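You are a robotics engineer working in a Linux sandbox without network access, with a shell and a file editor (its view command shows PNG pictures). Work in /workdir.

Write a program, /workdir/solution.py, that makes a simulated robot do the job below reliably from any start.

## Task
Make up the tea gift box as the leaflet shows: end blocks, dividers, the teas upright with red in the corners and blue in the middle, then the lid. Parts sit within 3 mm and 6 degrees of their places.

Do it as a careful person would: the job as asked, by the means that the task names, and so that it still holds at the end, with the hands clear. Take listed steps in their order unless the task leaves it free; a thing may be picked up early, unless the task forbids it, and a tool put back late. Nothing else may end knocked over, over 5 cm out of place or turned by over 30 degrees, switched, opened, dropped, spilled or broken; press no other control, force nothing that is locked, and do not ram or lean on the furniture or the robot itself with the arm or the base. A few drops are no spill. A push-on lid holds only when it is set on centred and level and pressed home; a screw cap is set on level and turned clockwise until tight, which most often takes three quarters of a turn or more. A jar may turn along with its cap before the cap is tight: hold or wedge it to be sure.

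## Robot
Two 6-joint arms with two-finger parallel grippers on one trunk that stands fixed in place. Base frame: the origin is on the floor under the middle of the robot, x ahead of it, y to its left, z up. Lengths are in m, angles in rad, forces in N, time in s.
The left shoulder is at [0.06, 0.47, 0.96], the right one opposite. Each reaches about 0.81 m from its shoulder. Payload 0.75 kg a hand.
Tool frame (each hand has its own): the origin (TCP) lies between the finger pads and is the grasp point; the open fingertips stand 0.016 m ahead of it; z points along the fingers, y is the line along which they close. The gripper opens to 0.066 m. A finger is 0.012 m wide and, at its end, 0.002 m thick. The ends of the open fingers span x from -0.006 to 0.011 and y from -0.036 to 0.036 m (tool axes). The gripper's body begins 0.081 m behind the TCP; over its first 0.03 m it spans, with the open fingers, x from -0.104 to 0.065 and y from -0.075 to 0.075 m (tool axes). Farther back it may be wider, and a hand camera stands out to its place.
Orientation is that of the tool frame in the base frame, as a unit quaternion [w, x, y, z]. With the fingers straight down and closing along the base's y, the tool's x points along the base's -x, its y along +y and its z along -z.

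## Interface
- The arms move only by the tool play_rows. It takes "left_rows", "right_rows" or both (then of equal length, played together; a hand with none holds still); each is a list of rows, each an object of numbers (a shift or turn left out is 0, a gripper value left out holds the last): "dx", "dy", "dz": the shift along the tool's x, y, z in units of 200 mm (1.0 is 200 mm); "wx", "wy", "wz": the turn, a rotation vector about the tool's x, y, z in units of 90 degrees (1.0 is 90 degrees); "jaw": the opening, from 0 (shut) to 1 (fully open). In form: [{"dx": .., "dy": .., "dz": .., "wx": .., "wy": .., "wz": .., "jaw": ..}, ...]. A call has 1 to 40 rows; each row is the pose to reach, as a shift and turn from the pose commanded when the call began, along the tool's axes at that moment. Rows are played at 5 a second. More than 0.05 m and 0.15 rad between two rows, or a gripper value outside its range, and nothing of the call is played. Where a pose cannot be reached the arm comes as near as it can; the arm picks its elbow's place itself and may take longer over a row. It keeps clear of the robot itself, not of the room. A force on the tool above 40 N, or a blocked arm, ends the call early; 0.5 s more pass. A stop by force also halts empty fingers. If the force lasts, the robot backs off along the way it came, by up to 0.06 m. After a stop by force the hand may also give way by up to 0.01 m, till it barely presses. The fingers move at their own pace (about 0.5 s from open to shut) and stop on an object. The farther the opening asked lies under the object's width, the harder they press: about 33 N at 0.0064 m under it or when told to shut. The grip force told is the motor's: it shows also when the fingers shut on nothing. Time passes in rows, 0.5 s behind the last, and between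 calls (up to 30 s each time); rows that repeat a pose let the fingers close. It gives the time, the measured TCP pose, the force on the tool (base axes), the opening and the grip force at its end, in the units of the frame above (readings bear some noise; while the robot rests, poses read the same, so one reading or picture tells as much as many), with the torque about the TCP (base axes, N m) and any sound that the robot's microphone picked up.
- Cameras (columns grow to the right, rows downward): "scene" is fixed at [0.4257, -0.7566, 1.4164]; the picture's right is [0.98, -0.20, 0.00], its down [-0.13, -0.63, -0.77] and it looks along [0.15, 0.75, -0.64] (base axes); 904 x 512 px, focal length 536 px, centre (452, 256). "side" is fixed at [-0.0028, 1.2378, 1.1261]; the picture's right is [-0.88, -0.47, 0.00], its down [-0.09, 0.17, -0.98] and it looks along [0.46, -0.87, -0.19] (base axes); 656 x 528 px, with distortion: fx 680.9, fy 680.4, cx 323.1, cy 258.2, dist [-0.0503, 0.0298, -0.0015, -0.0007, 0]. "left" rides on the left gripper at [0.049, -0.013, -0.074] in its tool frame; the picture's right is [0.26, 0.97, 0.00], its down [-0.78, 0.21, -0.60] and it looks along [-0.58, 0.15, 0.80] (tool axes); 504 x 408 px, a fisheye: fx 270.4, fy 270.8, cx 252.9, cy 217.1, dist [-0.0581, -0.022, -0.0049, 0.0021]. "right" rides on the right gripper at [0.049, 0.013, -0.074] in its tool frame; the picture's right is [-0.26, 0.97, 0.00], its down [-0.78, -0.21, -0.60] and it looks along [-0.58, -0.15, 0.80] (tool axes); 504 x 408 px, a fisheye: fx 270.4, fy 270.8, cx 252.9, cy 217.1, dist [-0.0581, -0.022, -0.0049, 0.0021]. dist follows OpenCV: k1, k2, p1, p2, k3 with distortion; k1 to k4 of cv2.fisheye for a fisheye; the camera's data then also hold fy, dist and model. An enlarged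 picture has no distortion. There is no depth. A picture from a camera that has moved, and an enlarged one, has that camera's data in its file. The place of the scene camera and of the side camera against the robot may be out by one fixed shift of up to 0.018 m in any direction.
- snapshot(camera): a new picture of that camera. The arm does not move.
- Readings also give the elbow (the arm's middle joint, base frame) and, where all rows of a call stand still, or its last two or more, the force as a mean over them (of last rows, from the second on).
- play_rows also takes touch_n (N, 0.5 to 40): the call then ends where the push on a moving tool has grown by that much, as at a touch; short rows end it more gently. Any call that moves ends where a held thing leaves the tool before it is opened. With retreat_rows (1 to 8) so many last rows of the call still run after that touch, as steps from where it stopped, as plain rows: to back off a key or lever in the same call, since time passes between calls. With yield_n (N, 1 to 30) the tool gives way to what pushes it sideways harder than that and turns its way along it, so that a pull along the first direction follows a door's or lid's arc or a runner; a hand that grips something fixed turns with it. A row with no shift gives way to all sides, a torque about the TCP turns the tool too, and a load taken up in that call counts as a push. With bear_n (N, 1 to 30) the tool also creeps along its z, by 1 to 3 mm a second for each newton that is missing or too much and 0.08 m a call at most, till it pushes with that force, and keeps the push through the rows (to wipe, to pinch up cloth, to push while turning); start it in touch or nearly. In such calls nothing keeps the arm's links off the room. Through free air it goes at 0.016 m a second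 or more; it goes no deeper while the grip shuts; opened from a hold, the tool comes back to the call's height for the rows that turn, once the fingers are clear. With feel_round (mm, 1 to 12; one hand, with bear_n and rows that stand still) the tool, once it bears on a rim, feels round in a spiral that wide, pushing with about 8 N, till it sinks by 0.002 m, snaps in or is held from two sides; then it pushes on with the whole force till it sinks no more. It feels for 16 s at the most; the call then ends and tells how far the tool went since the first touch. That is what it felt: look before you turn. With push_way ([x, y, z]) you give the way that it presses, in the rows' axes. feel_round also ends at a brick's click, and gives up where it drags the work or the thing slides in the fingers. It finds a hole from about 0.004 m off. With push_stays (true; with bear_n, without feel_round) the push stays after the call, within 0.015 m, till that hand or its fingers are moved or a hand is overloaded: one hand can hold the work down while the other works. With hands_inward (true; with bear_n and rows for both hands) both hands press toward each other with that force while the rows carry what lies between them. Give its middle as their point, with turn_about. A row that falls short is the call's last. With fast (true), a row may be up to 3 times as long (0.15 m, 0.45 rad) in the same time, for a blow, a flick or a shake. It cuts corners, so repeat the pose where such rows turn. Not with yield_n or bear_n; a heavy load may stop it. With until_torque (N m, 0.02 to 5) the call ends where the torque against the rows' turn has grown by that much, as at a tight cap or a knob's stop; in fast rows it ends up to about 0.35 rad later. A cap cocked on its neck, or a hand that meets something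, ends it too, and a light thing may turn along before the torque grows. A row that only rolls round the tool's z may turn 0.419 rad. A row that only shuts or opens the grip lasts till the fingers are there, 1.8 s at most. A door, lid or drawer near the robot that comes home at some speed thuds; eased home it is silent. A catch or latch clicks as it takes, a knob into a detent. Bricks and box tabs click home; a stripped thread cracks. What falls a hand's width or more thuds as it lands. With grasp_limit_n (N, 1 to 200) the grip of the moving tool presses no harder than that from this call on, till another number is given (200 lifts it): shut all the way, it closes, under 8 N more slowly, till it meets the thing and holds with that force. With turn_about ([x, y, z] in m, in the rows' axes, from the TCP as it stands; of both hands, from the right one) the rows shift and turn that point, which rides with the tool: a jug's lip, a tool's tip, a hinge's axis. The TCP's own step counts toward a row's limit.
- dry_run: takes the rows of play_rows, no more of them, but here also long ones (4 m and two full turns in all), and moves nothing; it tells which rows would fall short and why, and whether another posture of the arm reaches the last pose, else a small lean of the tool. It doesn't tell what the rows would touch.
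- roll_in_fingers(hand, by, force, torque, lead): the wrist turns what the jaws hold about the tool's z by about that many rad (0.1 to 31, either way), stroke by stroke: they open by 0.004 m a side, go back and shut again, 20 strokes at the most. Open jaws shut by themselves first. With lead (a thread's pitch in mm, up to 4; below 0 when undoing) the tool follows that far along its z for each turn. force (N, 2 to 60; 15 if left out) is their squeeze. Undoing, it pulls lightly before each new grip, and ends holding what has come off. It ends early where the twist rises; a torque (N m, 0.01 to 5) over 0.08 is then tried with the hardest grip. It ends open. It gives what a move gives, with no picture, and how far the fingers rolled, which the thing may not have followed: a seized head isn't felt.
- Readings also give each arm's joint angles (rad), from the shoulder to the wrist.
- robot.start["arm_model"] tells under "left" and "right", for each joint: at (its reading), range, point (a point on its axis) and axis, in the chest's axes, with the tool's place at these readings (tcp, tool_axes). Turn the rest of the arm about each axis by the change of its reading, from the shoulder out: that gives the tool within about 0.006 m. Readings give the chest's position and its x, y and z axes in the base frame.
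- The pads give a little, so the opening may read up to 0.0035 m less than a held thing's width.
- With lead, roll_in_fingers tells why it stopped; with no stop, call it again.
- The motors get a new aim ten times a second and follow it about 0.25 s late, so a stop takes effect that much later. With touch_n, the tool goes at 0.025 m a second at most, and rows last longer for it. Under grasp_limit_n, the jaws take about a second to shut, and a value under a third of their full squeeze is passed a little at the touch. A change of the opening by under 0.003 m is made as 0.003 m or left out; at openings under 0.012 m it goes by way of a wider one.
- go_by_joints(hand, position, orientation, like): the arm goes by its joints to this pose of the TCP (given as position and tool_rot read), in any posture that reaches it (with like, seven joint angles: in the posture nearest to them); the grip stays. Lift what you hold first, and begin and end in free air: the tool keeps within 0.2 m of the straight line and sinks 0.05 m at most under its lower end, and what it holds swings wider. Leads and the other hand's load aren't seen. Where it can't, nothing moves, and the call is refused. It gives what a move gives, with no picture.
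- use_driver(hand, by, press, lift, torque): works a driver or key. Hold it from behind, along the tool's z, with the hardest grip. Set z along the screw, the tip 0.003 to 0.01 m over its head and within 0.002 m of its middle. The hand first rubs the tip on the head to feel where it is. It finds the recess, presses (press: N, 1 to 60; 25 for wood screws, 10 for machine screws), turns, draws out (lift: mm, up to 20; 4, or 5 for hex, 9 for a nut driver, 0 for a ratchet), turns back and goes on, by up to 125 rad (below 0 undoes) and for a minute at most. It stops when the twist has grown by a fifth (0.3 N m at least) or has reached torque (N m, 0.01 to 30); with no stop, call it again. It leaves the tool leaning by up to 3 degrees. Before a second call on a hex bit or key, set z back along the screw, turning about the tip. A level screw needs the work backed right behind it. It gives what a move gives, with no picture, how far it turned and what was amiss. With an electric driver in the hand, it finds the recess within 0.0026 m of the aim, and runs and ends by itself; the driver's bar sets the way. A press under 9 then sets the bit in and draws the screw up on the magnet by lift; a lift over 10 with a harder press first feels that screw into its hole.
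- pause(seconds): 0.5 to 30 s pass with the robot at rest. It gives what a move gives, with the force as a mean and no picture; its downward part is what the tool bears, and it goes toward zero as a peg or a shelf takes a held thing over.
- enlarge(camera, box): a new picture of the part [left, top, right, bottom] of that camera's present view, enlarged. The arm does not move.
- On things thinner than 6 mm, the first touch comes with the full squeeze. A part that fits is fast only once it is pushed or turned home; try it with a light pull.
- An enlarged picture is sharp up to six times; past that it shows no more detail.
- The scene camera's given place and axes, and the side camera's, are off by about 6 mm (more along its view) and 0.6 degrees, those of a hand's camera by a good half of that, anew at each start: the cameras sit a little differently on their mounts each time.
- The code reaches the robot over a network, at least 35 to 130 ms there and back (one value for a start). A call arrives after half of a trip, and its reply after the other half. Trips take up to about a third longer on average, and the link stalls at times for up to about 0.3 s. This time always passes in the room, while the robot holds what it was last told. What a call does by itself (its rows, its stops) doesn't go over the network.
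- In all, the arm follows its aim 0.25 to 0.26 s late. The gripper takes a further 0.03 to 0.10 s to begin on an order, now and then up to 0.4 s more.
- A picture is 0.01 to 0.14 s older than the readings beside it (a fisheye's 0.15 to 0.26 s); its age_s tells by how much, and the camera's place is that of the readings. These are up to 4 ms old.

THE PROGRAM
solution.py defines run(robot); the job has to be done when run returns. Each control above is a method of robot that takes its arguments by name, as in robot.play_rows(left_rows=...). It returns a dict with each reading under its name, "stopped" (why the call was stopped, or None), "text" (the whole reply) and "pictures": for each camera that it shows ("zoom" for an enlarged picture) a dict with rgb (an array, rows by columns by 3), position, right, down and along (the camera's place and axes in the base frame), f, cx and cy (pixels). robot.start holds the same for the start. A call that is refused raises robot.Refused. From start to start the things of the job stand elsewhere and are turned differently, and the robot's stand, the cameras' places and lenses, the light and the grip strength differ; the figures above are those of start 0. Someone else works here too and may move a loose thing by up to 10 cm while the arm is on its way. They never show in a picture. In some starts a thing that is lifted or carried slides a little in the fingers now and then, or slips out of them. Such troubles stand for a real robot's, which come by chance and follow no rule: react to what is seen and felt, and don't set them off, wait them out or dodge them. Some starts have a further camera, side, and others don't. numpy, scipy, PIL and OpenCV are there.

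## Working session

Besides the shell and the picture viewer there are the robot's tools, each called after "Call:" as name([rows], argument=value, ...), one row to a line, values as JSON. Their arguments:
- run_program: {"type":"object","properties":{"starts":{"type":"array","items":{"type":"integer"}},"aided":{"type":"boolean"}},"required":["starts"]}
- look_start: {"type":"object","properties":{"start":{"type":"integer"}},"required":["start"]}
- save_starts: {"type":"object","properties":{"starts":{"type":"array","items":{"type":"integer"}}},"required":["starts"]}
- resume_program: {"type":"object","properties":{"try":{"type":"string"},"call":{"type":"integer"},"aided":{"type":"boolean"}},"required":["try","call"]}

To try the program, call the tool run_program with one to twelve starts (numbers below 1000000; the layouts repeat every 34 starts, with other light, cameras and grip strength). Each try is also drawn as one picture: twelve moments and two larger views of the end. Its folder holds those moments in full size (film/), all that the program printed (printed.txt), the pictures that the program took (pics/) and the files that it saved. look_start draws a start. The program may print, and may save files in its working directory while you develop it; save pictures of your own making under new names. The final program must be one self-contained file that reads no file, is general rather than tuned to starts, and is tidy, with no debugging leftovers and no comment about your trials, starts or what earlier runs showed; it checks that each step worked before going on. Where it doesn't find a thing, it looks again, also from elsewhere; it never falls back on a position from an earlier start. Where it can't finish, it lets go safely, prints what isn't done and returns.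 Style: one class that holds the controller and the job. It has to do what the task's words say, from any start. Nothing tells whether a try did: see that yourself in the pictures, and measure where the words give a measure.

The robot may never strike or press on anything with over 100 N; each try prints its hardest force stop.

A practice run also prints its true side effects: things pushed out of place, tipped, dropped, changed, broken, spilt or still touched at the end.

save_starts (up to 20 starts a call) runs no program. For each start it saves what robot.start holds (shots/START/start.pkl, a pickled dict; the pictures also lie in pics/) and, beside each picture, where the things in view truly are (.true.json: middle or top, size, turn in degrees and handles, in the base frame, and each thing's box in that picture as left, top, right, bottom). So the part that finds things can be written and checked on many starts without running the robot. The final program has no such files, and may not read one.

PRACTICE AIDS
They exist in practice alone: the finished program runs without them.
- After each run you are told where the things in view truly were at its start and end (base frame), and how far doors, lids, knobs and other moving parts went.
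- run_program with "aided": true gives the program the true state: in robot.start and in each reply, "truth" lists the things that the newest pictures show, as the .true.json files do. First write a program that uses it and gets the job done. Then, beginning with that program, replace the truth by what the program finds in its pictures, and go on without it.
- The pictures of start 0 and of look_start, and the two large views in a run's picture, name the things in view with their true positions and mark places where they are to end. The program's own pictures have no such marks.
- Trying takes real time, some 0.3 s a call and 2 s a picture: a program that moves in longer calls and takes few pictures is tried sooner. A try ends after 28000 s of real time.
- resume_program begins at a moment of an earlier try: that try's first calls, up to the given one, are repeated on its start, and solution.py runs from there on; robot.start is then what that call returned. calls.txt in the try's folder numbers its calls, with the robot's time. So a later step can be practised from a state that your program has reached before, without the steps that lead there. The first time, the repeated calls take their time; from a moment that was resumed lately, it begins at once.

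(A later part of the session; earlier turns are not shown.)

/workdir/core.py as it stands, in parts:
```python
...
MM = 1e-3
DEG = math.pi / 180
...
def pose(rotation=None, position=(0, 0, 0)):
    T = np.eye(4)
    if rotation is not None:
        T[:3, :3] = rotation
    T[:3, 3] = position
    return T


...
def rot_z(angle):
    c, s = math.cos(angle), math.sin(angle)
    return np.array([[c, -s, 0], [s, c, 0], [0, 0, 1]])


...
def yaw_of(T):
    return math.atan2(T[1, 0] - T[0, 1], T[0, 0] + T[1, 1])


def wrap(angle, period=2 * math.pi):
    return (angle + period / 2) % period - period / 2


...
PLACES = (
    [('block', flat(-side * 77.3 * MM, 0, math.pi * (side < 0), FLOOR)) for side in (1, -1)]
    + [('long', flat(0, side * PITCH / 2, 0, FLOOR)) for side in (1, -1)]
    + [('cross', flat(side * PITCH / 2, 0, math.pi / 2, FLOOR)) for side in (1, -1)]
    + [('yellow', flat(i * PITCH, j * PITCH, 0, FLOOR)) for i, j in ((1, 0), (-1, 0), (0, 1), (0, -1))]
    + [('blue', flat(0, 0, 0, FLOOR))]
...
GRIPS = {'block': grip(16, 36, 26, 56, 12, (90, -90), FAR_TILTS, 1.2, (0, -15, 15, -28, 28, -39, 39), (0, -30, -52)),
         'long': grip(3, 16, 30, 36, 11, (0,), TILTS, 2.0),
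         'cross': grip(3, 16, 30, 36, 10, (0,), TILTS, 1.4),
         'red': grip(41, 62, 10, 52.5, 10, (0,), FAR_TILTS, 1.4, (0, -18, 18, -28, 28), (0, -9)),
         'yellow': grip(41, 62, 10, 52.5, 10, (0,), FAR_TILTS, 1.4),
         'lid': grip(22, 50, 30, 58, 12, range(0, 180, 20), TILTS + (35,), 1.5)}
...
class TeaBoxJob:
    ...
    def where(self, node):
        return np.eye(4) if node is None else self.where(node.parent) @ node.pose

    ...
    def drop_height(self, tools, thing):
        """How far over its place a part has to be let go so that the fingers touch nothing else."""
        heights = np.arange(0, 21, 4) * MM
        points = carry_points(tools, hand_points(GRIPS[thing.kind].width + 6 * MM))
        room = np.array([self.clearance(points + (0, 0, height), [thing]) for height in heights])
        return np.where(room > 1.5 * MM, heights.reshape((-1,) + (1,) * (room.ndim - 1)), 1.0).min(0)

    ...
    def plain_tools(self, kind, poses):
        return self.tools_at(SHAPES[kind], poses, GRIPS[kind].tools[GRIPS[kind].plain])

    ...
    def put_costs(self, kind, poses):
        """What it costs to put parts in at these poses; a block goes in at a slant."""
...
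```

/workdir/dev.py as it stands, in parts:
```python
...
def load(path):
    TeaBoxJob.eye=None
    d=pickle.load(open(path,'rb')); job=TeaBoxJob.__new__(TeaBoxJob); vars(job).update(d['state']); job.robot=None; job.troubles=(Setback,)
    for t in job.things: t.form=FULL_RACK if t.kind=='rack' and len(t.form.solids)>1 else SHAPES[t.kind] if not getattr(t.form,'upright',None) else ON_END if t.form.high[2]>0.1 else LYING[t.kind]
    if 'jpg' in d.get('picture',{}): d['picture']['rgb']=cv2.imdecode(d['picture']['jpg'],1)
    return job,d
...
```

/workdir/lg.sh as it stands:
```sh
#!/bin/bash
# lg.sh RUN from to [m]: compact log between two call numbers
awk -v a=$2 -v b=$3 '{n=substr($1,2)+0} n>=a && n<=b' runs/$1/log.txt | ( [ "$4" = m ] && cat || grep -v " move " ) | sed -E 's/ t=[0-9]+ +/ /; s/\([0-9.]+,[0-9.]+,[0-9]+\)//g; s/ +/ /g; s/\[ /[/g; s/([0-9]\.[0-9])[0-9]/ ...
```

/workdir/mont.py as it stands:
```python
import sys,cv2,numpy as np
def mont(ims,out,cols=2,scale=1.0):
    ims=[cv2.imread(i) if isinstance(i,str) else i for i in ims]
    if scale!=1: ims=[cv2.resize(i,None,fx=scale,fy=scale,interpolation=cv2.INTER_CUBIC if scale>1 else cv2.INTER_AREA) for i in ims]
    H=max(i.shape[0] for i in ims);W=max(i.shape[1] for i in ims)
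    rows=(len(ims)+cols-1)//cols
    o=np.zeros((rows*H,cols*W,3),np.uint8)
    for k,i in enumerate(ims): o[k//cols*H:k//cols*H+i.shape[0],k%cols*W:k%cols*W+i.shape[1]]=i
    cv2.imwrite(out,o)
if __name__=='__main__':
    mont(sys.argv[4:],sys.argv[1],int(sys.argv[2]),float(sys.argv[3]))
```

```bash
cd /workdir; cat > t_views.py <<'E'
import sys,re
for d in sys.argv[1:]:
    print(d)
    for l in open(f'runs/{d}/log.txt'):
        if ' VIEW ' in l:
            n=l.split()[0]
            parts=re.findall(r'(\w+) \[([^\]]*)\]',l)
            print(n,' '.join(f"{k[0]}({float(v.split()[0]):.1f},{float(v.split()[1]):.1f})" for k,v in parts))
        elif any(k in l for k in (' TRIM ',' SNUG',' DRAG ','SETBACK')):
            print('    ',re.sub(r' +',' ',l.strip())[:100])
E
python t_views.py 041_start135 039_start5
```

```text
041_start135
     #45 t=89 DRAG [0.54 0.05] 97.40549322121112 -> [0.42 0.07] 146.9902289887416
#106 b(-0.2,0.5)
     #106 t=161 DRAG [0.42 0.08] 146.5895697064174 -> [0.49 0.07] -19.59914264680668
#170 b(0.3,-0.2) b(-0.5,-0.6)
     #170 t=245 DRAG [0.49 0.07] -18.647054442592573 -> [0.41 0.11] -64.33763758721179
#259 b(1.5,-0.0) b(-1.7,0.9) l(0.2,-0.8)
#327 b(0.3,-0.2) b(0.9,-0.1) l(-0.0,-0.7) l(-0.6,-0.3)
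     #373 t=486 TRIM cross 0 [ 0.28 -0.16] [ 0.28 -0.16 4.08]
#380 b(-0.4,-0.0) b(-0.2,0.2) l(-0.1,0.2) l(0.8,0.2) c(0.7,2.0)
     #423 t=535 TRIM cross 1 [0.5 0.94] [-0.23 0.7 2.13]
#430 b(-0.5,0.0) b(-0.2,0.2) l(-0.5,0.5) l(0.1,0.4) c(1.1,1.7) c(0.1,-0.0)
     #476 t=600 DRAG [0.42 0.11] -66.27586155367202 -> [ 0.38 -0.03] -57.87839349045636
     #538 t=670 TRIM yellow 0 [-0.06 0.66] [-0.06 0.66 0.53]
#545 b(-0.4,0.6) b(-0.3,0.2) l(-0.2,0.6) l(-0.0,0.6) c(1.0,1.0) c(-0.3,0.3) y(0.3,-0.8)
     #588 t=710 TRIM yellow 1 [-1.66 -1.71] [0.72 0.17 3.63]
#594 b(-0.3,0.5) b(-0.1,1.0) l(-0.3,0.4) l(-0.2,0.1) c(-0.1,0.9) c(0.1,0.1) y(-0.5,-0.7) y(0.3,-0.9)
     #642 t=752 TRIM yellow 3 [ 1.56 -1.97] [0.27 0.8 6.54]
#648 b(-0.2,0.5) b(-0.0,1.0) l(-0.5,-0.2) l(-0.2,0.1) c(-0.1,0.3) c(-0.1,0.1) y(-0.6,-0.7) y(-0.0,-0.5) y(0.3,-0.9)
     #701 t=799 TRIM yellow 4 [-0.11 -0.91] [-0.13 -0.48 8.99]
#707 b(0.9,-0.5) b(-0.1,1.0) l(-0.3,-0.2) l(0.2,-0.5) c(-0.2,0.2) c(-0.2,-0.0) y(-0.5,-0.7) y(-1.2,0.8) y(0.0,-0.4) y(0.3,-0.8)
     #752 t=841 TRIM blue 4 [-1.04 0.9 ] [-0.09 1.1 17.94]
#758 b(1.1,-0.9) b(-0.1,0.7) l(-0.3,-0.3) l(0.0,-0.8) c(-0.2,0.2) c(-0.3,-0.1) y(-0.5,-0.7) y(-1.6,0.8) y(0.0,-0.5) y(0.2,-0.8) b(-1.4,-1.8)
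     #803 t=884 TRIM red 2 [ 0.26 -1.94] [ 0.1 -0.23 8.8 ]
#809 b(1.2,-0.9) b(-0.1,0.5) l(-0.3,-0.3) l(0.0,-0.8) c(-0.3,0.2) c(-0.3,-0.2) y(-0.5,-0.6) y(-1.7,0.8) y(-0.0,-0.5) y(0.2,-0.8) b(-1.1,-1.6) r(-1.6,0.6)
     #847 t=919 TRIM red 1 [-0.16 -1.54] [ 0.22 -0.66 16.39]
#853 b(0.7,-0.9) b(-0.0,0.4) l(-0.3,-0.3) l(0.0,-0.8) c(-0.2,0.2) c(-0.3,-0.1) y(-0.5,-0.6) y(-1.6,0.8) y(0.0,-0.5) y(0.2,-0.7) b(-1.0,-1.5) r(-1.7,0.5) r(0.1,0.7)
     #891 t=961 TRIM red 0 [0.03 0.22] [ 0.03 0.22 16.99]
#897 b(1.6,-1.1) b(0.1,0.4) l(-0.3,-0.3) l(0.0,-0.8) c(-0.3,0.2) c(-0.3,-0.1) y(-0.5,-0.6) y(-1.9,0.8) y(-0.5,-0.6) y(0.3,-0.8) b(-1.3,-2.1) r(0.1,1.0) r(-1.4,-0.2) r(-0.4,0.7)
     #944 t=1010 TRIM red 1 [ 1.49 -0.62] [-0.25 -0.37 20.35]
#950 b(3.1,-0.9) b(0.1,0.3) l(-0.3,-0.3) l(0.0,-0.8) c(-0.3,0.2) c(-0.3,-0.1) y(-0.4,-0.7) y(-1.3,1.0) y(-0.4,-0.6) y(0.3,-0.7) b(-0.6,-1.4) r(-0.0,0.8) r(-1.6,-0.0) r(-1.1,-1.0) r(-0.3,0.7)
#993 b(3.1,-1.0) b(0.1,0.4) l(-0.3,-0.3) l(0.0,-0.8) c(-0.3,0.2) c(-0.3,-0.1) y(-0.5,-0.6) y(-2.0,1.1) y(-0.5,-0.5) y(0.3,-0.7) b(-1.0,-1.7) r(0.2,0.8) r(-1.8,-0.1) r(-1.6,-1.3) r(-0.6,0.7) l(0.1,0.4)
039_start5
     #61 t=112 SETBACK toppled on purpose
#166 b(-0.0,-1.1)
     #166 t=242 DRAG [0.59 0.14] 84.56202413707356 -> [0.53 0.17] 46.250834357570255
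     #182 t=263 DRAG [0.53 0.17] 46.93887656632076 -> [0.55 0.01] 115.13006639320452
     #221 t=319 DRAG [0.56 0.02] 115.54539550525477 -> [ 0.49 -0.03] 108.54641110431598
     #281 t=384 SETBACK toppled on purpose
     #344 t=470 DRAG [ 0.49 -0.03] 108.13383591948995 -> [0.49 0.07] 31.282849179914724
#406 b(-0.2,0.2) b(-0.3,0.0)
     #406 t=541 DRAG [0.49 0.07] 31.96613525076299 -> [0.44 0.1 ] -5.669781531508129
#482 b(1.1,1.2) b(-0.7,-0.6) l(0.2,0.8)
#545 b(-0.2,0.1) b(-0.7,-0.6) l(0.8,0.0) l(-1.2,0.1)
     #586 t=756 TRIM cross 3 [-1.41 1.26] [0.74 0.56 1.83]
#593 b(-0.3,0.3) b(-0.5,-0.4) l(-0.4,-0.1) l(-0.2,-0.3) c(0.4,-0.5)
     #634 t=796 TRIM cross 1 [-1.43 0.49] [ 0.09 -0.18 0.62]
#641 b(-0.1,0.2) b(-0.5,-0.2) l(-1.2,-0.2) l(-1.3,-0.5) c(0.4,-0.9) c(-0.0,-0.5)
     #664 t=839 DRAG [0.43 0.1 ] -4.942782519082183 -> [ 0.43 -0. ] 90.87113868064733
     #729 t=922 TRIM yellow 0 [-0.74 -0.25] [-0.74 -0.25 0.11]
#736 b(-0.2,-0.1) b(-0.2,-0.4) l(-1.5,-0.4) l(-1.5,-0.5) c(0.4,-1.1) c(0.2,-0.6) y(-0.9,-0.5)
     #778 t=960 TRIM yellow 1 [-0.9 0. ] [0.31 0.27 4.46]
#785 b(-0.1,-0.2) b(-0.1,-0.4) l(-1.4,-0.4) l(-1.5,-0.5) c(0.4,-1.1) c(0.1,-0.6) y(-1.8,0.2) y(-0.8,-0.4)
     #829 t=1000 TRIM yellow 1 [-0.85 0.46] [-0.48 -0.33 1.08]
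#836 b(-0.2,-0.3) b(-0.1,-0.4) l(-1.5,-0.3) l(-1.5,-0.6) c(0.4,-1.1) c(0.3,-0.6) y(-1.8,0.3) y(-0.8,-0.4) y(-0.4,-0.2)
     #878 t=1039 TRIM yellow 1 [-1.91 0.34] [ 0.15 -0.72 3.3 ]
#885 b(-0.1,-0.2) b(-0.2,-0.5) l(-1.5,-0.3) l(-1.5,-0.6) c(0.3,-1.1) c(0.3,-0.5) y(-0.2,-0.4) y(-1.8,0.4) y(-0.8,-0.3) y(-0.7,0.1)
     #926 t=1079 TRIM blue 0 [ 0.39 -0.43] [ 0.39 -0.43 17.72]
#932 b(-0.1,-0.3) b(-0.1,-0.4) l(-1.5,-0.3) l(-1.5,-0.6) c(0.4,-1.1) c(0.3,-0.6) y(-0.6,-0.2) y(-2.1,0.7) y(-0.7,-0.3) y(-1.1,0.2) b(-2.0,-0.3)
     #972 t=1116 TRIM red 3 [-0.72 -0.41] [-0.97 -0.18 12.67]
#978 b(-0.2,-0.3) b(-0.1,-0.4) l(-1.5,-0.3) l(-1.5,-0.6) c(0.4,-1.2) c(0.3,-0.7) y(-0.8,-0.1) y(-2.9,1.2) y(-0.7,-0.3) y(-1.3,0.2) b(-2.2,-0.3) r(-0.8,-0.4)
     #1021 t=1154 TRIM red 0 [-0.26 0.44] [-0.26 0.44 9.07]
#1027 b(-0.2,-0.4) b(-0.1,-0.2) l(-1.5,-0.3) l(-1.5,-0.6) c(0.4,-1.2) c(0.3,-0.7) y(-0.9,-0.1) y(-2.8,0.7) y(-0.7,-0.3) y(-1.3,0.2) b(-2.4,-0.4) r(-0.7,-0.5) r(-0.9,0.3)
     #1066 t=1189 TRIM red 1 [-1.02 2.43] [-0.25 -0.14 12.25]
#1072 b(-0.2,-0.4) b(-0.1,-0.2) l(-1.5,-0.3) l(-1.5,-0.6) c(0.4,-1.2) c(0.3,-0.7) y(-0.9,-0.1) y(-2.8,0.8) y(-0.7,-0.2) y(-1.4,0.2) b(-2.4,-0.4) r(-1.9,0.2) r(-0.6,-0.5) r(-0.8,0.5)
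     #1124 t=1234 TRIM red 3 [-0.86 2.22] [-0.66 -0.43 17.8 ]
#1130 b(-0.2,-0.4) b(1.2,0.3) l(-1.5,-0.3) l(-1.5,-0.6) c(0.4,-1.2) c(0.3,-0.7) y(-1.1,-0.3) y(-2.8,0.8) y(-0.6,-0.2) y(-1.5,-0.1) b(-2.5,-0.4) r(-1.5,0.2) r(-0.6,-0.7) r(-0.6,-0.6) r(-0.8,0.7)
#1174 b(-0.2,-0.4) b(1.5,0.1) l(-1.5,-0.3) l(-1.5,-0.6) c(0.4,-1.2) c(0.3,-0.7) y(-1.0,-0.6) y(-2.7,0.7) y(-0.7,-0.4) y(-1.2,-0.1) b(-2.3,-0.4) r(-2.3,0.3) r(-1.0,0.1) r(-0.9,-0.3) r(-1.6,0.8) l(1.4,-0.0)
```

```bash
cd /workdir; cat > t_grid.py <<'E'
from dev import *
for run in sys.argv[1:]:
  for l in open(f'true{run}.txt'):
    v=[float(x) for x in l.split()]
    s,b,yaw,p=int(v[0]),np.array(v[1:3]),v[3]*DEG,np.array(v[4:]).reshape(-1,2)
    steps=sorted(glob.glob(f'runs/{run}_start{s}/st/step*.pkl'))
    end,_=load(f'runs/{run}_start{s}/st/end.pkl')
    job,_=load(steps[-1])
    for f in steps:
        first,_=load(f)
        if all(first.filled[:6]): break
    if abs(wrap(yaw-yaw_of(end.box.pose)))>1.5: yaw+=math.pi
    q=(p-b)@rot_z(yaw)[:2,:2]
    T=[]
    for i,(k,P) in enumerate(PLACES[:15]):
        n=P[:2,3]/MM; T.append(q[np.linalg.norm(q-n,axis=1).argmin()]-n)
    T=np.array(T)
    E=lambda j,a,b: np.array([j.filled[i].pose[:2,3]-PLACES[i][1][:2,3] for i in range(a,b)])/MM
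    f=lambda a:' '.join(f'{x:4.1f}' for x in np.ravel(a))
    print(f'{s:3d} grid est before',f(E(first,2,6).mean(0)),'| est end',f(E(job,2,6).mean(0)),'| true',f(T[2:6].mean(0)),'| blocks est',f(E(job,0,2)[:,0]),'true',f(T[:2,0]),'| teas mean est',f(E(job,6,15).mean(0)),'true',f(T[6:].mean(0)))
E
python t_grid.py 039 040 041
```

```text
133 grid est before  1.1 -0.0 | est end -0.5 -0.3 | true -1.5 -0.5 | blocks est  0.1 -0.9 true -0.7 -2.3 | teas mean est -0.4  0.2 true -0.8 -0.2
  5 grid est before -1.0 -0.3 | est end -1.2 -0.4 | true -1.8 -0.8 | blocks est -0.2 -1.2 true -0.7 -2.3 | teas mean est -1.2  0.3 true -2.0 -0.2
 20 grid est before -1.0 -0.3 | est end -0.3  0.0 | true -0.2  0.8 | blocks est  0.3  0.3 true  0.1  0.0 | teas mean est  0.5  0.2 true -0.1  0.1
130 grid est before  0.2  0.5 | est end  0.4  0.6 | true  0.9 -0.2 | blocks est  0.0  0.1 true  0.7  0.7 | teas mean est  0.4 -0.3 true  1.0 -0.3
132 grid est before -0.0  0.1 | est end  0.9  0.1 | true -0.0 -0.2 | blocks est  0.1  0.5 true -0.6 -0.5 | teas mean est -0.0  0.5 true -0.6  0.4
 11 grid est before -1.4 -0.2 | est end -1.2 -0.3 | true  0.9  0.5 | blocks est  0.3 -0.4 true  0.6  0.2 | teas mean est -0.1  0.2 true  0.5  0.1
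 27 grid est before  0.8 -0.2 | est end  0.9 -0.2 | true  0.2  0.0 | blocks est  0.7  0.3 true  1.0  1.0 | teas mean est  0.5 -0.4 true  0.9 -0.4
135 grid est before -0.5  0.5 | est end -0.1 -0.4 | true  1.7 -1.1 | blocks est  3.1 -0.1 true  2.4  0.1 | teas mean est  0.7 -0.3 true  1.0 -1.1
136 grid est before -0.4 -0.4 | est end -0.2 -0.0 | true  1.0 -0.8 | blocks est  0.0 -0.7 true -0.4 -0.2 | teas mean est  0.1 -0.5 true  0.1 -1.1
137 grid est before -0.2 -0.0 | est end -0.8  0.2 | true -1.1  0.2 | blocks est  0.6  0.2 true -0.2 -0.8 | teas mean est -0.2 -0.3 true -1.2 -0.4
138 grid est before -1.1  0.3 | est end -0.3  0.1 | true -1.2 -0.6 | blocks est -0.6 -1.9 true  0.2 -2.0 | teas mean est -1.0  0.9 true -1.1  0.1
139 grid est before -0.2 -0.0 | est end  0.6 -0.3 | true -0.6 -0.7 | blocks est  0.9  1.1 true -0.3 -0.8 | teas mean est  0.3 -0.1 true -0.4 -0.2
140 grid est before -0.3  0.0 | est end -0.7 -0.0 | true -0.6 -0.7 | blocks est  0.3 -0.0 true  0.4  0.2 | teas mean est  0.2  0.0 true -0.2 -0.2
141 grid est before -0.2  0.2 | est end -0.6 -0.2 | true  0.0 -0.7 | blocks est  0.0  0.1 true  0.1 -0.1 | teas mean est  0.2 -0.8 true  0.2 -0.3
142 grid est before  0.1 -0.6 | est end -0.2  0.3 | true -0.5 -0.6 | blocks est -0.2  0.1 true  0.3 -0.1 | teas mean est -0.3  0.0 true -0.6 -0.4
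143 grid est before  0.1 -0.1 | est end  0.7  0.5 | true -1.2  0.8 | blocks est -0.1  0.1 true -0.8 -0.8 | teas mean est -0.1  0.1 true -0.7  0.1
144 grid est before -1.1 -0.1 | est end  0.5  0.3 | true  0.5  1.0 | blocks est  0.9  0.5 true  0.9  0.1 | teas mean est  0.4  1.0 true  0.0  1.3
145 grid est before -0.5 -0.3 | est end -0.5 -0.4 | true -0.6  0.0 | blocks est -1.2 -1.1 true -0.6 -1.7 | teas mean est -0.8  0.5 true -1.3  1.0
```

```bash
cd /workdir; python t_views.py 039_start133 041_start138 041_start145 | cut -c1-150 | grep -v DRAG; grep -h MOVE runs/041_start138/log.txt | cut -c1-60
```

```text
039_start133
     #76 t=132 SETBACK toppled on purpose
#205 b(-0.4,0.3)
     #243 t=350 SETBACK toppled on purpose
#372 b(-0.3,0.1) b(-0.2,-1.1)
#456 b(1.3,-0.1) b(0.6,0.4) l(-0.8,0.1)
#518 b(2.6,0.9) b(-1.6,0.4) l(-1.4,-0.1) l(-2.1,-0.1)
     #559 t=725 TRIM cross 1 [2.23 0.92] [ 0.18 -0.18 1.87]
#566 b(2.2,1.0) b(-1.4,0.2) l(-1.1,-0.0) l(-1.3,-0.1) c(0.1,0.8)
     #605 t=772 TRIM cross 1 [2.64 0.35] [ 0.47 -0.54 1.78]
#612 b(1.7,0.9) b(-1.3,0.1) l(-1.1,0.3) l(-1.3,0.1) c(-0.2,1.0) c(-0.1,0.9)
     #694 t=879 TRIM yellow 1 [0.77 0.66] [ 0.23 -0.29 0.36]
#701 b(0.7,0.6) b(-0.5,0.3) l(0.2,0.5) l(-0.2,0.5) c(0.1,0.0) c(0.1,0.4) y(0.7,0.3)
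     #742 t=918 TRIM yellow 0 [0.14 0.59] [0.14 0.59 0.52]
#749 b(0.5,0.6) b(-0.3,0.4) l(0.2,0.4) l(0.1,0.3) c(0.3,-0.1) c(0.4,-0.0) y(-0.1,0.3) y(0.6,0.3)
     #795 t=962 TRIM yellow 3 [-0.01 0.83] [-0.2 0.14 5.21]
#801 b(0.5,0.5) b(-0.3,0.4) l(0.1,0.2) l(0.2,0.3) c(0.4,-0.1) c(0.3,-0.4) y(-0.1,0.4) y(0.6,0.3) y(-0.4,-0.1)
     #871 t=1038 TRIM yellow 0 [-0.75 0.16] [-0.75 0.16 2.94]
#878 b(0.4,0.6) b(-0.1,0.5) l(0.0,0.3) l(0.5,0.4) c(0.4,-0.1) c(0.3,-0.5) y(-1.1,-0.0) y(-0.1,0.4) y(0.6,0.2) y(-0.6,-0.2)
     #919 t=1081 TRIM blue 1 [0.4 1.31] [ 0.44 0.01 13.4 ]
#925 b(0.4,0.7) b(0.2,0.5) l(0.1,0.3) l(0.6,0.4) c(0.4,-0.2) c(0.1,-0.6) y(-1.3,-0.1) y(-0.2,0.4) y(0.5,0.2) y(-0.6,-0.3) b(0.5,0.3)
     #966 t=1126 TRIM red 1 [-0.69 -3.11] [ 0.23 -0.2 12.62]
#972 b(0.4,0.7) b(-1.1,0.6) l(0.2,0.3) l(0.7,0.4) c(0.4,-0.2) c(0.1,-0.6) y(-1.6,-0.2) y(-0.3,0.4) y(0.5,0.2) y(-0.6,-0.4) b(0.1,0.3) r(-1.4,-1.3)
     #1016 t=1173 TRIM red 2 [0.2 1.36] [ 0.46 0.48 12.07]
#1022 b(0.2,0.6) b(-0.8,0.9) l(0.3,0.3) l(0.7,0.4) c(0.4,-0.3) c(0.1,-0.7) y(-1.7,-0.4) y(-0.4,0.3) y(0.5,-0.0) y(-0.7,-0.6) b(-0.1,0.2) r(-1.6,-1.2) 
     #1085 t=1230 TRIM red 0 [-0.32 0.06] [-0.32 0.06 14.48]
#1092 b(0.1,0.2) b(-1.2,0.9) l(0.3,0.3) l(0.8,0.4) c(0.5,-0.3) c(0.1,-0.8) y(-0.9,-0.3) y(-0.7,0.2) y(0.5,-0.1) y(-0.0,-0.3) b(-0.2,0.2) r(-1.8,-1.1) 
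     #1159 t=1294 TRIM red 1 [-0.35 0.84] [ 0.48 0.24 16.4 ]
#1165 b(0.1,0.1) b(0.9,0.5) l(0.3,0.3) l(0.8,0.4) c(0.5,-0.3) c(0.1,-0.8) y(-0.6,-0.4) y(-0.8,0.3) y(0.5,-0.1) y(0.1,-0.2) b(0.0,0.1) r(-0.2,-0.8) r(0
#1207 b(0.2,0.1) b(1.4,0.6) l(0.3,0.3) l(0.8,0.4) c(0.5,-0.3) c(0.1,-0.8) y(-0.7,-0.4) y(-0.7,0.3) y(0.6,-0.1) y(0.1,-0.3) b(-0.2,0.1) r(0.0,-0.7) r(0
041_start138
#110 b(-0.4,0.6)
#177 b(-0.2,-0.3) b(0.2,-0.6)
#229 b(1.5,0.3) b(-0.3,-0.2) l(0.4,1.0)
     #229 t=323 SNUG 0
#245 b(-0.1,0.4) b(-0.3,-0.1) l(0.3,0.8)
#297 b(-0.4,-0.5) b(0.1,-0.1) l(0.7,0.4) l(0.4,-0.7)
     #334 t=437 TRIM cross 0 [-0.55 -0.53] [-0.55 -0.53 1.08]
#341 b(-0.2,-0.3) b(-0.2,-0.3) l(-0.6,-0.3) l(-0.4,-0.5) c(-0.4,-0.6)
     #383 t=479 TRIM cross 2 [-0.24 0.86] [-0.15 0.79 0.41]
#390 b(0.0,-0.3) b(-0.7,-0.7) l(-1.2,0.1) l(-0.7,-0.1) c(-0.8,-1.1) c(-0.2,-1.2)
     #479 t=603 SETBACK the yellow is not seen where it should be
     #515 t=626 SETBACK the yellow is not seen where it should be
     #591 t=720 TRIM yellow 2 [-1.86 0.29] [ 0.02 -0.82 1.02]
#598 b(-0.6,-0.4) b(-0.4,-0.7) l(-1.0,0.2) l(-0.8,-0.1) c(-0.4,-1.4) c(0.0,-1.1) y(-0.0,0.2)
     #647 t=762 TRIM yellow 8 [ 4.1 -2.59] [-1.26 -0.11 -0.09]
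#654 b(-0.7,-0.2) b(-0.4,-0.7) l(0.7,-0.4) l(-0.8,-0.2) c(0.0,-1.4) c(0.1,-0.3) y(-0.5,0.1) y(-1.7,0.3)
     #698 t=802 TRIM yellow 3 [-1.24 0.12] [-0.35 0.89 3.6 ]
#705 b(-0.7,-0.2) b(-0.4,-0.7) l(0.7,-0.3) l(-0.8,-0.3) c(0.1,-1.3) c(0.4,-0.2) y(-0.5,0.1) y(-1.7,0.3) y(-0.2,0.4)
     #753 t=846 TRIM yellow 2 [-0.52 1.34] [0.45 0.68 0.62]
#760 b(-0.6,-0.2) b(0.7,-0.7) l(0.9,0.5) l(-0.8,-0.3) c(-0.7,-1.4) c(0.1,-1.1) y(-0.6,0.9) y(-0.5,0.1) y(-1.6,0.3) y(-0.3,0.3)
     #830 t=919 TRIM blue 4 [ 1.85 -1.02] [ 0.36 0.72 12.34]
#836 b(-0.5,-0.2) b(0.9,-0.4) l(1.0,0.5) l(-0.8,-0.3) c(-0.4,0.5) c(0.1,-1.1) y(-1.2,1.2) y(-2.0,0.3) y(-1.3,0.4) y(-0.4,0.3) b(-1.4,-1.4)
     #879 t=959 TRIM red 4 [-0.86 -0.25] [-1.08 0.06 13.4 ]
#885 b(-0.5,-0.3) b(1.2,-0.3) l(1.0,0.5) l(-0.8,-0.3) c(-0.4,0.4) c(0.1,-1.1) y(-1.3,1.1) y(-2.1,0.3) y(-1.3,0.4) y(-0.6,0.2) b(-1.4,-1.4) r(-1.2,0.7)
     #924 t=994 TRIM red 0 [0.17 0.6 ] [ 0.17 0.6 11.51]
#930 b(-0.7,-0.8) b(1.4,-0.1) l(0.9,0.5) l(-0.9,-0.3) c(-0.3,0.3) c(0.1,-1.3) y(-1.3,1.0) y(-2.1,1.3) y(-1.3,0.3) y(-0.6,-0.1) b(-1.4,-1.4) r(-1.5,0.7
     #970 t=1035 TRIM red 3 [-1.89 0.15] [ 0.08 0.69 13.07]
#976 b(-0.7,-0.7) b(1.6,-0.1) l(0.8,0.5) l(-0.9,-0.3) c(-0.3,0.3) c(0.1,-1.3) y(-1.3,1.0) y(-2.1,1.3) y(-1.3,0.3) y(-0.8,-0.2) b(-1.3,-1.2) r(0.1,0.0)
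     #1016 t=1074 TRIM red 1 [-0.56 0.78] [-0.16 0.72 16.35]
#1022 b(-0.6,-0.7) b(1.9,-0.0) l(0.8,0.5) l(-0.9,-0.3) c(-0.3,0.3) c(0.1,-1.3) y(-1.3,1.0) y(-2.1,1.4) y(-1.1,0.2) y(-1.0,-0.2) b(-1.3,-1.4) r(0.1,0.9
#1064 b(-0.5,-0.7) b(2.3,0.0) l(0.8,0.5) l(-0.9,-0.3) c(-0.3,0.2) c(0.1,-1.3) y(-1.3,0.8) y(-2.1,1.3) y(-1.0,0.3) y(-0.8,-0.2) b(-1.3,-1.3) r(-0.8,0.8
041_start145
#103 b(-0.2,0.1)
#148 b(-0.2,-0.2) b(-0.6,-0.8)
#218 b(-1.2,0.8) b(1.1,-1.0) l(0.1,-0.8)
#270 b(-1.3,0.5) b(1.5,-0.7) l(0.3,-0.3) l(1.3,-0.3)
     #310 t=380 TRIM cross 0 [ 0.21 -0.37] [ 0.21 -0.37 3.28]
#317 b(-1.3,0.1) b(0.7,0.4) l(-0.5,0.1) l(-0.2,0.1) c(-0.4,-1.6)
     #360 t=424 TRIM cross 6 [-2.69 -0.67] [-1.84 0.32 2.81]
#367 b(-1.3,-0.2) b(0.7,0.5) l(0.4,0.4) l(0.4,0.4) c(-0.6,0.0) c(-0.1,1.2)
     #428 t=504 TRIM yellow 3 [-1.41 -0.2 ] [ 0.16 -0.4 5.16]
#434 b(-1.2,-0.1) b(-0.3,0.7) l(0.3,0.3) l(0.4,0.5) c(-0.7,0.0) c(0.1,0.8) y(-1.2,0.8)
     #479 t=546 TRIM yellow 0 [-0.27 0.67] [-0.27 0.67 0.95]
#486 b(-1.2,0.1) b(-0.3,0.7) l(0.5,0.4) l(0.4,0.5) c(-0.7,0.1) c(0.1,0.8) y(-1.2,0.8) y(-0.6,0.5)
     #528 t=586 TRIM yellow 1 [-1.32 -1.32] [-0.51 -0.23 4.2 ]
#535 b(-1.2,0.2) b(-0.3,0.7) l(0.5,0.4) l(0.5,0.6) c(-0.7,0.2) c(-0.2,0.9) y(-1.2,0.9) y(-0.7,0.5) y(-0.7,0.3)
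     #580 t=626 TRIM yellow 2 [-0.68 -0.8 ] [-0.58 0.39 3.99]
#586 b(-1.0,0.2) b(-0.3,0.7) l(0.5,0.3) l(0.4,0.6) c(-0.7,0.1) c(-0.2,0.8) y(-1.5,0.1) y(-1.1,1.0) y(-0.6,0.4) y(-0.5,0.4)
     #625 t=662 TRIM blue 2 [ 0.77 -0.69] [-0.38 0.64 16.36]
#631 b(-0.6,0.3) b(-0.3,0.8) l(0.5,0.2) l(0.5,0.6) c(-0.7,0.1) c(-0.1,0.8) y(-1.0,0.2) y(-1.0,1.2) y(-0.2,0.5) y(-0.5,0.4) b(-0.9,0.8)
     #674 t=703 TRIM red 1 [-0.86 -0.13] [-0.19 -0.28 8.5 ]
#680 b(-0.9,0.3) b(-0.3,0.8) l(0.5,0.2) l(0.4,0.6) c(-0.7,0.1) c(-0.1,0.8) y(-0.7,0.4) y(-0.9,1.0) y(-0.1,0.5) y(-0.4,0.3) b(-0.6,1.1) r(-1.9,-0.2)
     #719 t=742 TRIM red 2 [ 0.09 -0.82] [-0.34 -0.77 17.23]
#725 b(-0.9,0.2) b(-0.3,0.6) l(0.5,0.2) l(0.4,0.6) c(-0.7,0.1) c(-0.2,0.8) y(-0.7,0.5) y(-0.9,0.9) y(-0.2,0.4) y(-0.3,0.3) b(-0.3,1.5) r(-2.1,0.0) r(-
     #767 t=780 TRIM red 1 [-0.97 -1.42] [-0.3 -0.53 12.34]
#773 b(-1.0,0.3) b(1.2,0.8) l(0.5,0.2) l(0.4,0.6) c(-0.7,0.1) c(-0.2,0.8) y(-0.7,0.6) y(-0.9,1.1) y(-0.2,0.4) y(-0.5,0.2) b(-0.5,1.3) r(-1.5,0.4) r(-2
     #812 t=818 TRIM red 1 [-1.84 0.77] [-0.33 -0.08 20.8 ]
#818 b(-1.2,0.4) b(1.1,0.9) l(0.5,0.2) l(0.4,0.6) c(-0.7,0.1) c(-0.2,0.8) y(-0.6,0.5) y(-1.0,1.1) y(-0.3,0.3) y(-0.6,0.2) b(-0.4,1.5) r(0.4,0.1) r(-1.
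#860 b(-1.1,0.0) b(1.4,1.2) l(0.5,0.2) l(0.4,0.6) c(-0.7,0.1) c(-0.2,0.8) y(-0.8,0.3) y(-0.9,1.0) y(-0.3,0.3) y(-0.4,0.1) b(-0.3,1.2) r(-0.2,-0.3) r(-
#65 t=131 MOVE block right place 0 cost 2.8 tilt 28 [ 0.51 -
#110 t=177 MOVE block right place None cost 7.1 tilt 7 [ 0.4
#132 t=205 MOVE block left place 1 cost 3.0 tilt 14 [ 0.3  -
#177 t=258 MOVE long left place 2 cost 0.1 tilt 0 [0.36 0.33
#245 t=342 MOVE long left place 3 cost 0.1 tilt 0 [0.42 0.35
#297 t=404 MOVE cross left place 5 cost 0.0 tilt 0 [0.39 0.3
#341 t=444 MOVE cross left place 4 cost 0.0 tilt 0 [0.45 0.3
#390 t=485 MOVE yellow right place None cost 3.9 tilt 7 [ 0.
#432 t=554 MOVE yellow right place 7 cost 0.4 tilt 14 [ 0.38
#547 t=670 MOVE yellow right place 7 cost 0.2 tilt 7 [ 0.4  
#598 t=725 MOVE yellow right place 8 cost 0.2 tilt 7 [ 0.45 
#654 t=768 MOVE yellow right place 9 cost 0.8 tilt 21 [ 0.58
#705 t=808 MOVE yellow right place 6 cost 1.1 tilt 21 [ 0.33
#760 t=852 MOVE blue right place None cost 18.0 tilt 45 [ 0.
#788 t=884 MOVE blue right place 10 cost 2.4 tilt 14 [ 0.49 
#836 t=923 MOVE red right place 13 cost 0.7 tilt 0 [ 0.51 -0
#885 t=964 MOVE red right place 14 cost 1.7 tilt 0 [ 0.31 -0
#930 t=999 MOVE red right place 12 cost 3.1 tilt 21 [ 0.47 -
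#976 t=1039 MOVE red right place 11 cost 3.7 tilt 21 [ 0.65 
#1022 t=1078 MOVE lid left place 15 cost 0.9 tilt 21 [0.6  0
```

```bash
cd /workdir; W=170 ./lg.sh 041_start145 725 773 m | grep -v " eye " | tail -34;  W=170 ./lg.sh 041_start135 897 950 m | grep -v " eye " | (head -2; tail -30)
```

```text
#733 jaws r 0 -> 39.9 8.2
#734 move r 4 L0.3 miss [-1.5 -1.0 -1.6] F [1.2, 1.1, -8.6] 
#736 look r red | H [1.9 0.0 0.8 0.3 0.5 0.0] S [-105.5 -101.2 74.6 -0.0 -0.4 -50.4]
#737 move r 13 L0.2 miss [-0.6 0.6 -0.4] F [-12.3, -12.4, 0.4] 
#740 look r box red blo yel | H [1.9 -0.0 1.2 0.4 -0.0 -0.0] S [-2.5 2.1 76.0 -0.0 0.3 0.0]
#741 move r 1 L0.3 miss [-1.7 1.5 -0.6] F [0.3, 1.1, 5.3] 
#744 look r red box blo yel | H [1.9 -0.0 1.3 0.3 -0.2 -0.0] S [-2.3 2.5 67.0 -0.3 0.3 0.2]
#745 move r 1 L0.6 miss [-1.6 1.2 -0.0] F [0.4, 1.5, 4.9] 
#746 move r 1 L0.3 miss [-0.5 -0.7 -1.9] F [2.5, 2.4, -8.2] 
#747 move r 1 L0.6 miss [0.1 0.1 -0.4] F [0.5, 0.8, 4.0] 
#748 move r 1 L0 miss [-0.0 -0.9 -0.3] F [1.8, 1.6, 4.7] 
#751 look r red box? blo yel blu | H [2.0 -0.0 1.3 0.1 -0.5 -0.1] S [-3.8 0.3 49.7 0.0 0.2 -0.2]
#751 GATE red 60 ok calls 11
#752 move r 1 L0.3 miss [1.0 -0.0 0.3] F [-11.8, -9.8, 2.3] 
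#755 look r red box? blo yel blu | H [2.0 -0.0 1.3 0.1 -0.5 -0.1] S [-0.2 -0.8 48.9 -0.1 -0.0 -0.2]
#756 move r 1 L0.6 miss [0.8 -0.5 -0.1] F [0.5, 1.2, 4.7] 
#757 move r 1 L0.3 miss [-0.4 -0.0 -0.9] F [5.9, 5.2, -7.8] 
#758 move r 1 L0.6 miss [-0.4 -0.0 0.5] F [1.1, 1.6, 4.3] 
#759 move r 1 L0 miss [-0.2 -0.0 -0.8] F [1.2, 2.4, 3.6] 
#762 look r red box? yel blo blu | H [2.1 -0.0 1.2 -0.0 -0.5 -0.1] S [-1.7 0.4 29.7 0.0 -0.2 -0.5]
#762 GATE red 40 ok calls 11
#763 move r 5 L0 miss [1.3 -1.4 -0.5] F [-10.6, -10.0, 3.9] 
#766 look r red box? yel blu yel | H [2.3 -0.0 1.4 0.0 -0.0 -0.1] S [-1.3 -0.5 12.4 -0.3 -0.3 0.2]
#766 SINK red 17 ok
#767 move r 1 L0.6 miss [0.3 -0.3 -0.6 ] F [-11.6, -12.2, 1.6] 
#767 TRIM red 1 [-0.9 -1.4] [-0.3 -0.5 12.3]
#768 jaws r 48 -> 48.0 0.0
#769 move r 1 L0.3 miss [0.0 0.5 0.3] F [1.9, 1.3, -7.5] 
#770 move r 7 L0.2 miss [-0.4 2.2 1.7] F [3.8, 5.3, -6.3] 
#773 look r box blo blo yel yel yel yel blu red red red rac lid 
#773 VIEW blo [-1. 0.3 0.6 -0.2 0.1 -0.2] | blo [1.2 0.8 1.1 0.2 0.7 0.2] | lon [0.5 0.2 0.8 0.3 0.4 -0.4] | lon [0.4 0.6 1. 0.4 0.5 -0.4] | cro [-0.7 0.1 0.8 -0.8 0.5 -0
#773 DONE red [-1.4 0.3 1.9 -1.1 -0.8 -0.2]
#773 STEP 14
#773 MOVE red right place 11 cost 3.8 tilt 21 [0.4 -0.3]
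#897 look l box blo blo yel yel yel yel blu red red red red 
#897 VIEW blo [1.6 -1.1 0.9 0.2 -0.6 -0.3] | blo [0.1 0.4 1. -0.3 0.2 -0.4] | lon [-0.3 -0.3 0.6 0.3 -0.2 -0.6] | lon [0. -0.8 0.6 0.3 -0.3 0.2] | cro [-0.3 0.2 1. -0.1 -
```

```bash
cd /workdir; sed -n '1,$p' runs/041_start145/log.txt | awk '{n=substr($1,2)+0} n>=725 && n<=773' | grep "MOVE\| eye \| look " | sed -E 's/ +/ /g' | cut -c1-150 | head -30; grep "MOVE" runs/041_start135/log.txt | tail -3;  W=170 ./lg.sh 041_start135 900 950 m | grep -v " eye " | tail -28
```

```text
#725 t=746 eye E: box(0.96,1.0,9) blo(0.98,1.0,5) blo(0.97,0.9,8) yel(0.99,1.0,5) yel(0.98,1.0,4) yel(0.98,1.0,5) blu(1.00,1.2,5) red(0.98,1.6,3) red(
#725 t=746 look r box(0.80,0.8,3)** blo(0.98,1.0,4) blo(0.95,0.8,8) yel(0.98,0.5,5) yel(0.96,1.0,4) yel(0.99,0.9,6) yel(0.94,0.7,5) blu(0.91,0.9,6) re
#725 t=746 MOVE red right place 12 cost 3.4 tilt 28 [ 0.54 -0.14]
#728 t=750 look r red(1.00,1.6,8) 
#731 t=752 look r red(1.00,1.6,8) 
#736 t=758 look r red(0.99,1.3,7) | in hand [1.93 0.06 0.81 0.31 0.5 0.07] seat [-105.54 -101.29 74.69 -0.06 -0.43 -50.46]
#740 t=762 eye E: box(0.95,1.0,8) red(0.99,1.8,2) | in hand [1.89 0.05 0.87 0.24 0.53 0.02] seat [-2.73 2.4 75.27 -0.21 0.15 0.2 ]
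#740 t=762 look r box(0.92,0.8,2) red(1.00,1.5,7) blo(0.90,0.8,5) yel(1.00,1.0,2) | in hand [ 1.91 -0.01 1.23 0.45 -0.09 -0.01] seat [-2.5 2.1 76.01 -
#744 t=764 eye E: box(0.96,1.0,8) red(1.00,1.6,2) | in hand [ 1.89 -0.02 1.25 0.3 -0.04 -0.02] seat [-2.5 2.78 67.14 -0.28 0.2 0.25]
#744 t=764 look r red(0.99,1.5,7) box(0.90,0.8,1) blo(0.93,0.8,4) yel(1.00,1.0,2) | in hand [ 1.96 -0.03 1.3 0.36 -0.29 -0.05] seat [-2.33 2.58 67.04 
#751 t=769 eye E: box(0.95,1.0,8) red(0.99,1.6,2) | in hand [ 1.8 -0.02 1.25 0.28 -0.45 -0.08] seat [-3.79 0.21 49.19 0.1 0.09 0.18]
#751 t=769 look r red(1.00,1.4,7) box?(0.85,0.6,1) blo(0.95,0.7,3) yel(1.00,1.0,3) blu(0.95,1.2,3) | in hand [ 2.06 -0.03 1.31 0.19 -0.51 -0.16] seat 
#755 t=771 eye E: box(0.96,1.0,8) red(1.00,1.6,2) | in hand [ 2.03 -0.03 1.34 0.19 -0.47 -0.17] seat [-0.21 -0.63 48.66 -0.09 -0.16 -0.15]
#755 t=771 look r red(1.00,1.4,7) box?(0.86,0.7,1) blo(0.95,0.7,3) yel(1.00,1.0,2) blu(0.94,1.2,3) | in hand [ 2.05 -0.03 1.34 0.18 -0.51 -0.19] seat 
#762 t=776 eye E: box(0.96,1.0,7) red(1.00,1.8,2) | in hand [ 2.03 -0.04 1.42 0.18 0.28 -0.18] seat [-1.08 1.35 29.29 0.23 -0.73 0.1 ]
#762 t=776 look r red(1.00,1.4,5) box?(0.95,0.4,1) yel(0.99,0.9,4) blo(0.97,0.6,2) blu(0.91,1.2,3) | in hand [ 2.14 -0.05 1.29 -0.05 -0.51 -0.17] seat
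#766 t=779 eye E: box(0.96,1.0,6) red(1.00,1.7,2) | in hand [ 2.23 -0.06 1.31 -0.06 -0.15 -0.15] seat [-1.52 -0.47 12.59 -0.36 -0.28 0.03]
#766 t=779 look r red(0.98,1.4,4) box?(0.93,0.3,1) yel(0.98,0.8,6) blu(0.94,1.1,2) yel(0.97,0.8,3) | in hand [ 2.31 -0.07 1.4 0.04 -0.01 -0.12] seat [
#773 t=785 eye E: box(0.95,1.0,8) blo(0.98,1.0,5) blo(0.98,0.9,5) yel(0.98,1.0,5) yel(0.98,1.0,4) yel(1.00,1.0,2) yel(0.99,1.0,5) blu(1.00,1.1,6) red(
#773 t=785 look r box(0.83,0.7,2) blo(1.00,1.0,4) blo(0.85,0.8,7) yel(1.00,0.8,5) yel(0.89,1.0,4) yel(0.99,0.9,5) yel(0.98,0.7,5) blu(1.00,1.2,5) red(
#773 t=785 MOVE red right place 11 cost 3.8 tilt 21 [ 0.48 -0.35]
#853 t=924 MOVE red left place 11 cost 4.7 tilt 35 [ 0.31 -0.16]
#897 t=967 MOVE red right place 13 cost 5.9 tilt 28 [ 0.65 -0.3 ]
#950 t=1015 MOVE lid left place 15 cost 1.1 tilt 21 [0.57 0.37]
#922 GATE red 60 ok calls 9
#923 move r 1 L0.3 miss [2.2 -1.4 0.1] F [1.3, 1.4, 4.5] 
#926 look r red blo yel blu | H [2.3 -0.0 2.0 -0.0 0.0 -0.2] S [0.5 -1.8 47.6 -0.1 0. 0.0]
#927 move r 1 L0.6 miss [1.1 -0.7 0. ] F [1.4, 0.7, 3.9] 
#928 move r 1 L0.3 miss [2.0 -2.2 -1.4] F [1.3, 1.8, -7.2] 
#929 move r 1 L0.6 miss [-1.1 0.5 0.0] F [-0.9, -1.3, 4.3] 
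#930 move r 1 L0.3 miss [1.2 -1.6 -0.4] F [1.9, 2.0, -7.1] 
#931 move r 1 L0.6 miss [-0.6 1.0 0.2] F [0.5, 1.9, 5.0] 
#932 move r 1 L0.3 miss [1.7 -0.7 0.3] F [1.5, 2.7, -8.1] 
#933 move r 1 L0.6 miss [-0.8 0.1 -0.8] F [0.4, 1.6, 4.1] 
#934 move r 1 L0.3 miss [0.1 -0.8 -0.1] F [2.5, 0.8, -7.1] 
#935 move r 1 L0.6 miss [-0.9 0.4 0.0] F [0.7, 0.4, 3.3] 
#936 move r 1 L0 miss [-1.0 -0.4 -1.0] F [-1.6, -2.1, 3.8] 
#939 look r red blo yel* blu* | H [2.8 0.0 1.3 -0.1 0.4 -0.1] S [0.9 -0.3 28.6 0.2 -0.0 -0.4]
#939 GATE red 40 ok calls 17
#940 move r 2 L0 miss [0.3 -1.1 0.4] F [0.6, 2.2, 4.8] 
#943 look r red blo yel blu | H [2.8 0.0 1.4 -0.1 0.5 -0.1] S [-1.5 -2.6 21.1 0.0 -0.1 -0.3]
#943 SINK red 25 ok
#944 move r 1 L0.6 miss [-0.3 0.1 -0.7] F [-4.8, -9.0, 2.4] 
#944 TRIM red 1 [1.4 -0.6] [-0.2 -0.3 20.3]
#945 jaws r 48 -> 48.0 0.0
#946 move r 1 L0.3 miss [0.9 0.6 2.1] F [1.6, 2.9, -7.2] 
#947 move r 6 L0.2 miss [0.2 1.2 0.5] F [7.0, 10.1, -3.8] 
#950 look r box blo blo yel yel yel yel blu red red red red 
#950 VIEW blo [3.1 -0.9 1. 0.1 -0.2 -0.1] | blo [0.1 0.3 1. -0.3 0.3 -0.4] | lon [-0.3 -0.3 0.6 0.3 -0.2 -0.6] | lon [0. -0.8 0.6 0.3 -0.3 0.2] | cro [-0.3 0.2 1. -0.1 -0
#950 DONE red [-1.0 -1.0 0.6 0.4 -0.3 0.0]
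#950 STEP 15
#950 MOVE lid left place 15 cost 1.1 tilt 21 [0.5 0.3]
```

```bash
cd /workdir; cat > t_bf.py <<'E'
from dev import *
for run in sys.argv[1:]:
  for d in sorted(glob.glob(f'runs/{run}_start*')):
    for f in sorted(glob.glob(d+'/st/step*.pkl')):
        job,_=load(f)
        if all(job.filled[:11]): break
    else: continue
    out=[]
    for i in range(6,10):
        t=job.filled[i]; g=GRIPS['yellow']
        seat=job.where(job.box)@PLACES[i][1]
        drop=job.drop_height(job.plain_tools('yellow',seat),t)/MM
        hold=job.put_costs('yellow',seat)+g.cost[g.plain]
        c=hold+np.minimum((drop/10)**2,60)
        a,s,k=np.unravel_index(c.argmin(),c.shape)
        c2=hold+60*(drop>4)
        out.append(f'{drop[s,k]:3.0f} c{hold[a,s,k]:4.1f} (nodrop c{c2.min():4.1f})')
    print(d[-8:],' | '.join(out))
E
python t_bf.py 041
```

```text
start135   4 c 0.5 (nodrop c 0.5) |   0 c 0.3 (nodrop c 0.3) |   0 c 1.0 (nodrop c 1.0) |   0 c 0.0 (nodrop c 0.0)
start136   0 c 1.8 (nodrop c 1.8) |   4 c 0.4 (nodrop c 0.4) |   0 c 0.5 (nodrop c 0.5) |   0 c 1.8 (nodrop c 1.8)
start137   8 c 1.6 (nodrop c 2.3) |   4 c 0.7 (nodrop c 0.7) |   0 c 0.8 (nodrop c 0.8) |   0 c 0.3 (nodrop c 0.3)
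start138   0 c 0.4 (nodrop c 0.3) |   0 c 0.1 (nodrop c 0.1) |   0 c 0.3 (nodrop c 0.2) |   4 c 0.8 (nodrop c 0.8)
start139   4 c 0.4 (nodrop c 0.4) |   4 c 1.0 (nodrop c 1.0) |   0 c 1.3 (nodrop c 1.3) |   0 c 0.3 (nodrop c 0.3)
start140   0 c 1.3 (nodrop c 1.3) |   4 c 0.4 (nodrop c 0.4) |   0 c 0.4 (nodrop c 0.4) |   0 c 0.1 (nodrop c 0.1)
start141   0 c 0.9 (nodrop c 0.9) |   0 c 0.9 (nodrop c 0.9) |   0 c 0.0 (nodrop c 0.0) |   0 c 1.0 (nodrop c 1.0)
start142   0 c 0.9 (nodrop c 0.9) |   4 c 1.4 (nodrop c 1.4) |   0 c 0.2 (nodrop c 0.2) |   0 c 1.7 (nodrop c 1.7)
start143   0 c 0.0 (nodrop c 0.0) |   0 c 0.1 (nodrop c 0.1) |   0 c 0.0 (nodrop c 0.0) |   0 c 0.2 (nodrop c 0.2)
start144   0 c 0.6 (nodrop c 0.6) |   0 c 2.9 (nodrop c 2.9) |   8 c 2.5 (nodrop c 4.2) |   0 c 1.0 (nodrop c 1.0)
start145   0 c 1.3 (nodrop c 1.3) |   0 c 0.1 (nodrop c 0.1) |   0 c 0.7 (nodrop c 0.5) |   0 c 1.4 (nodrop c 1.4)
```

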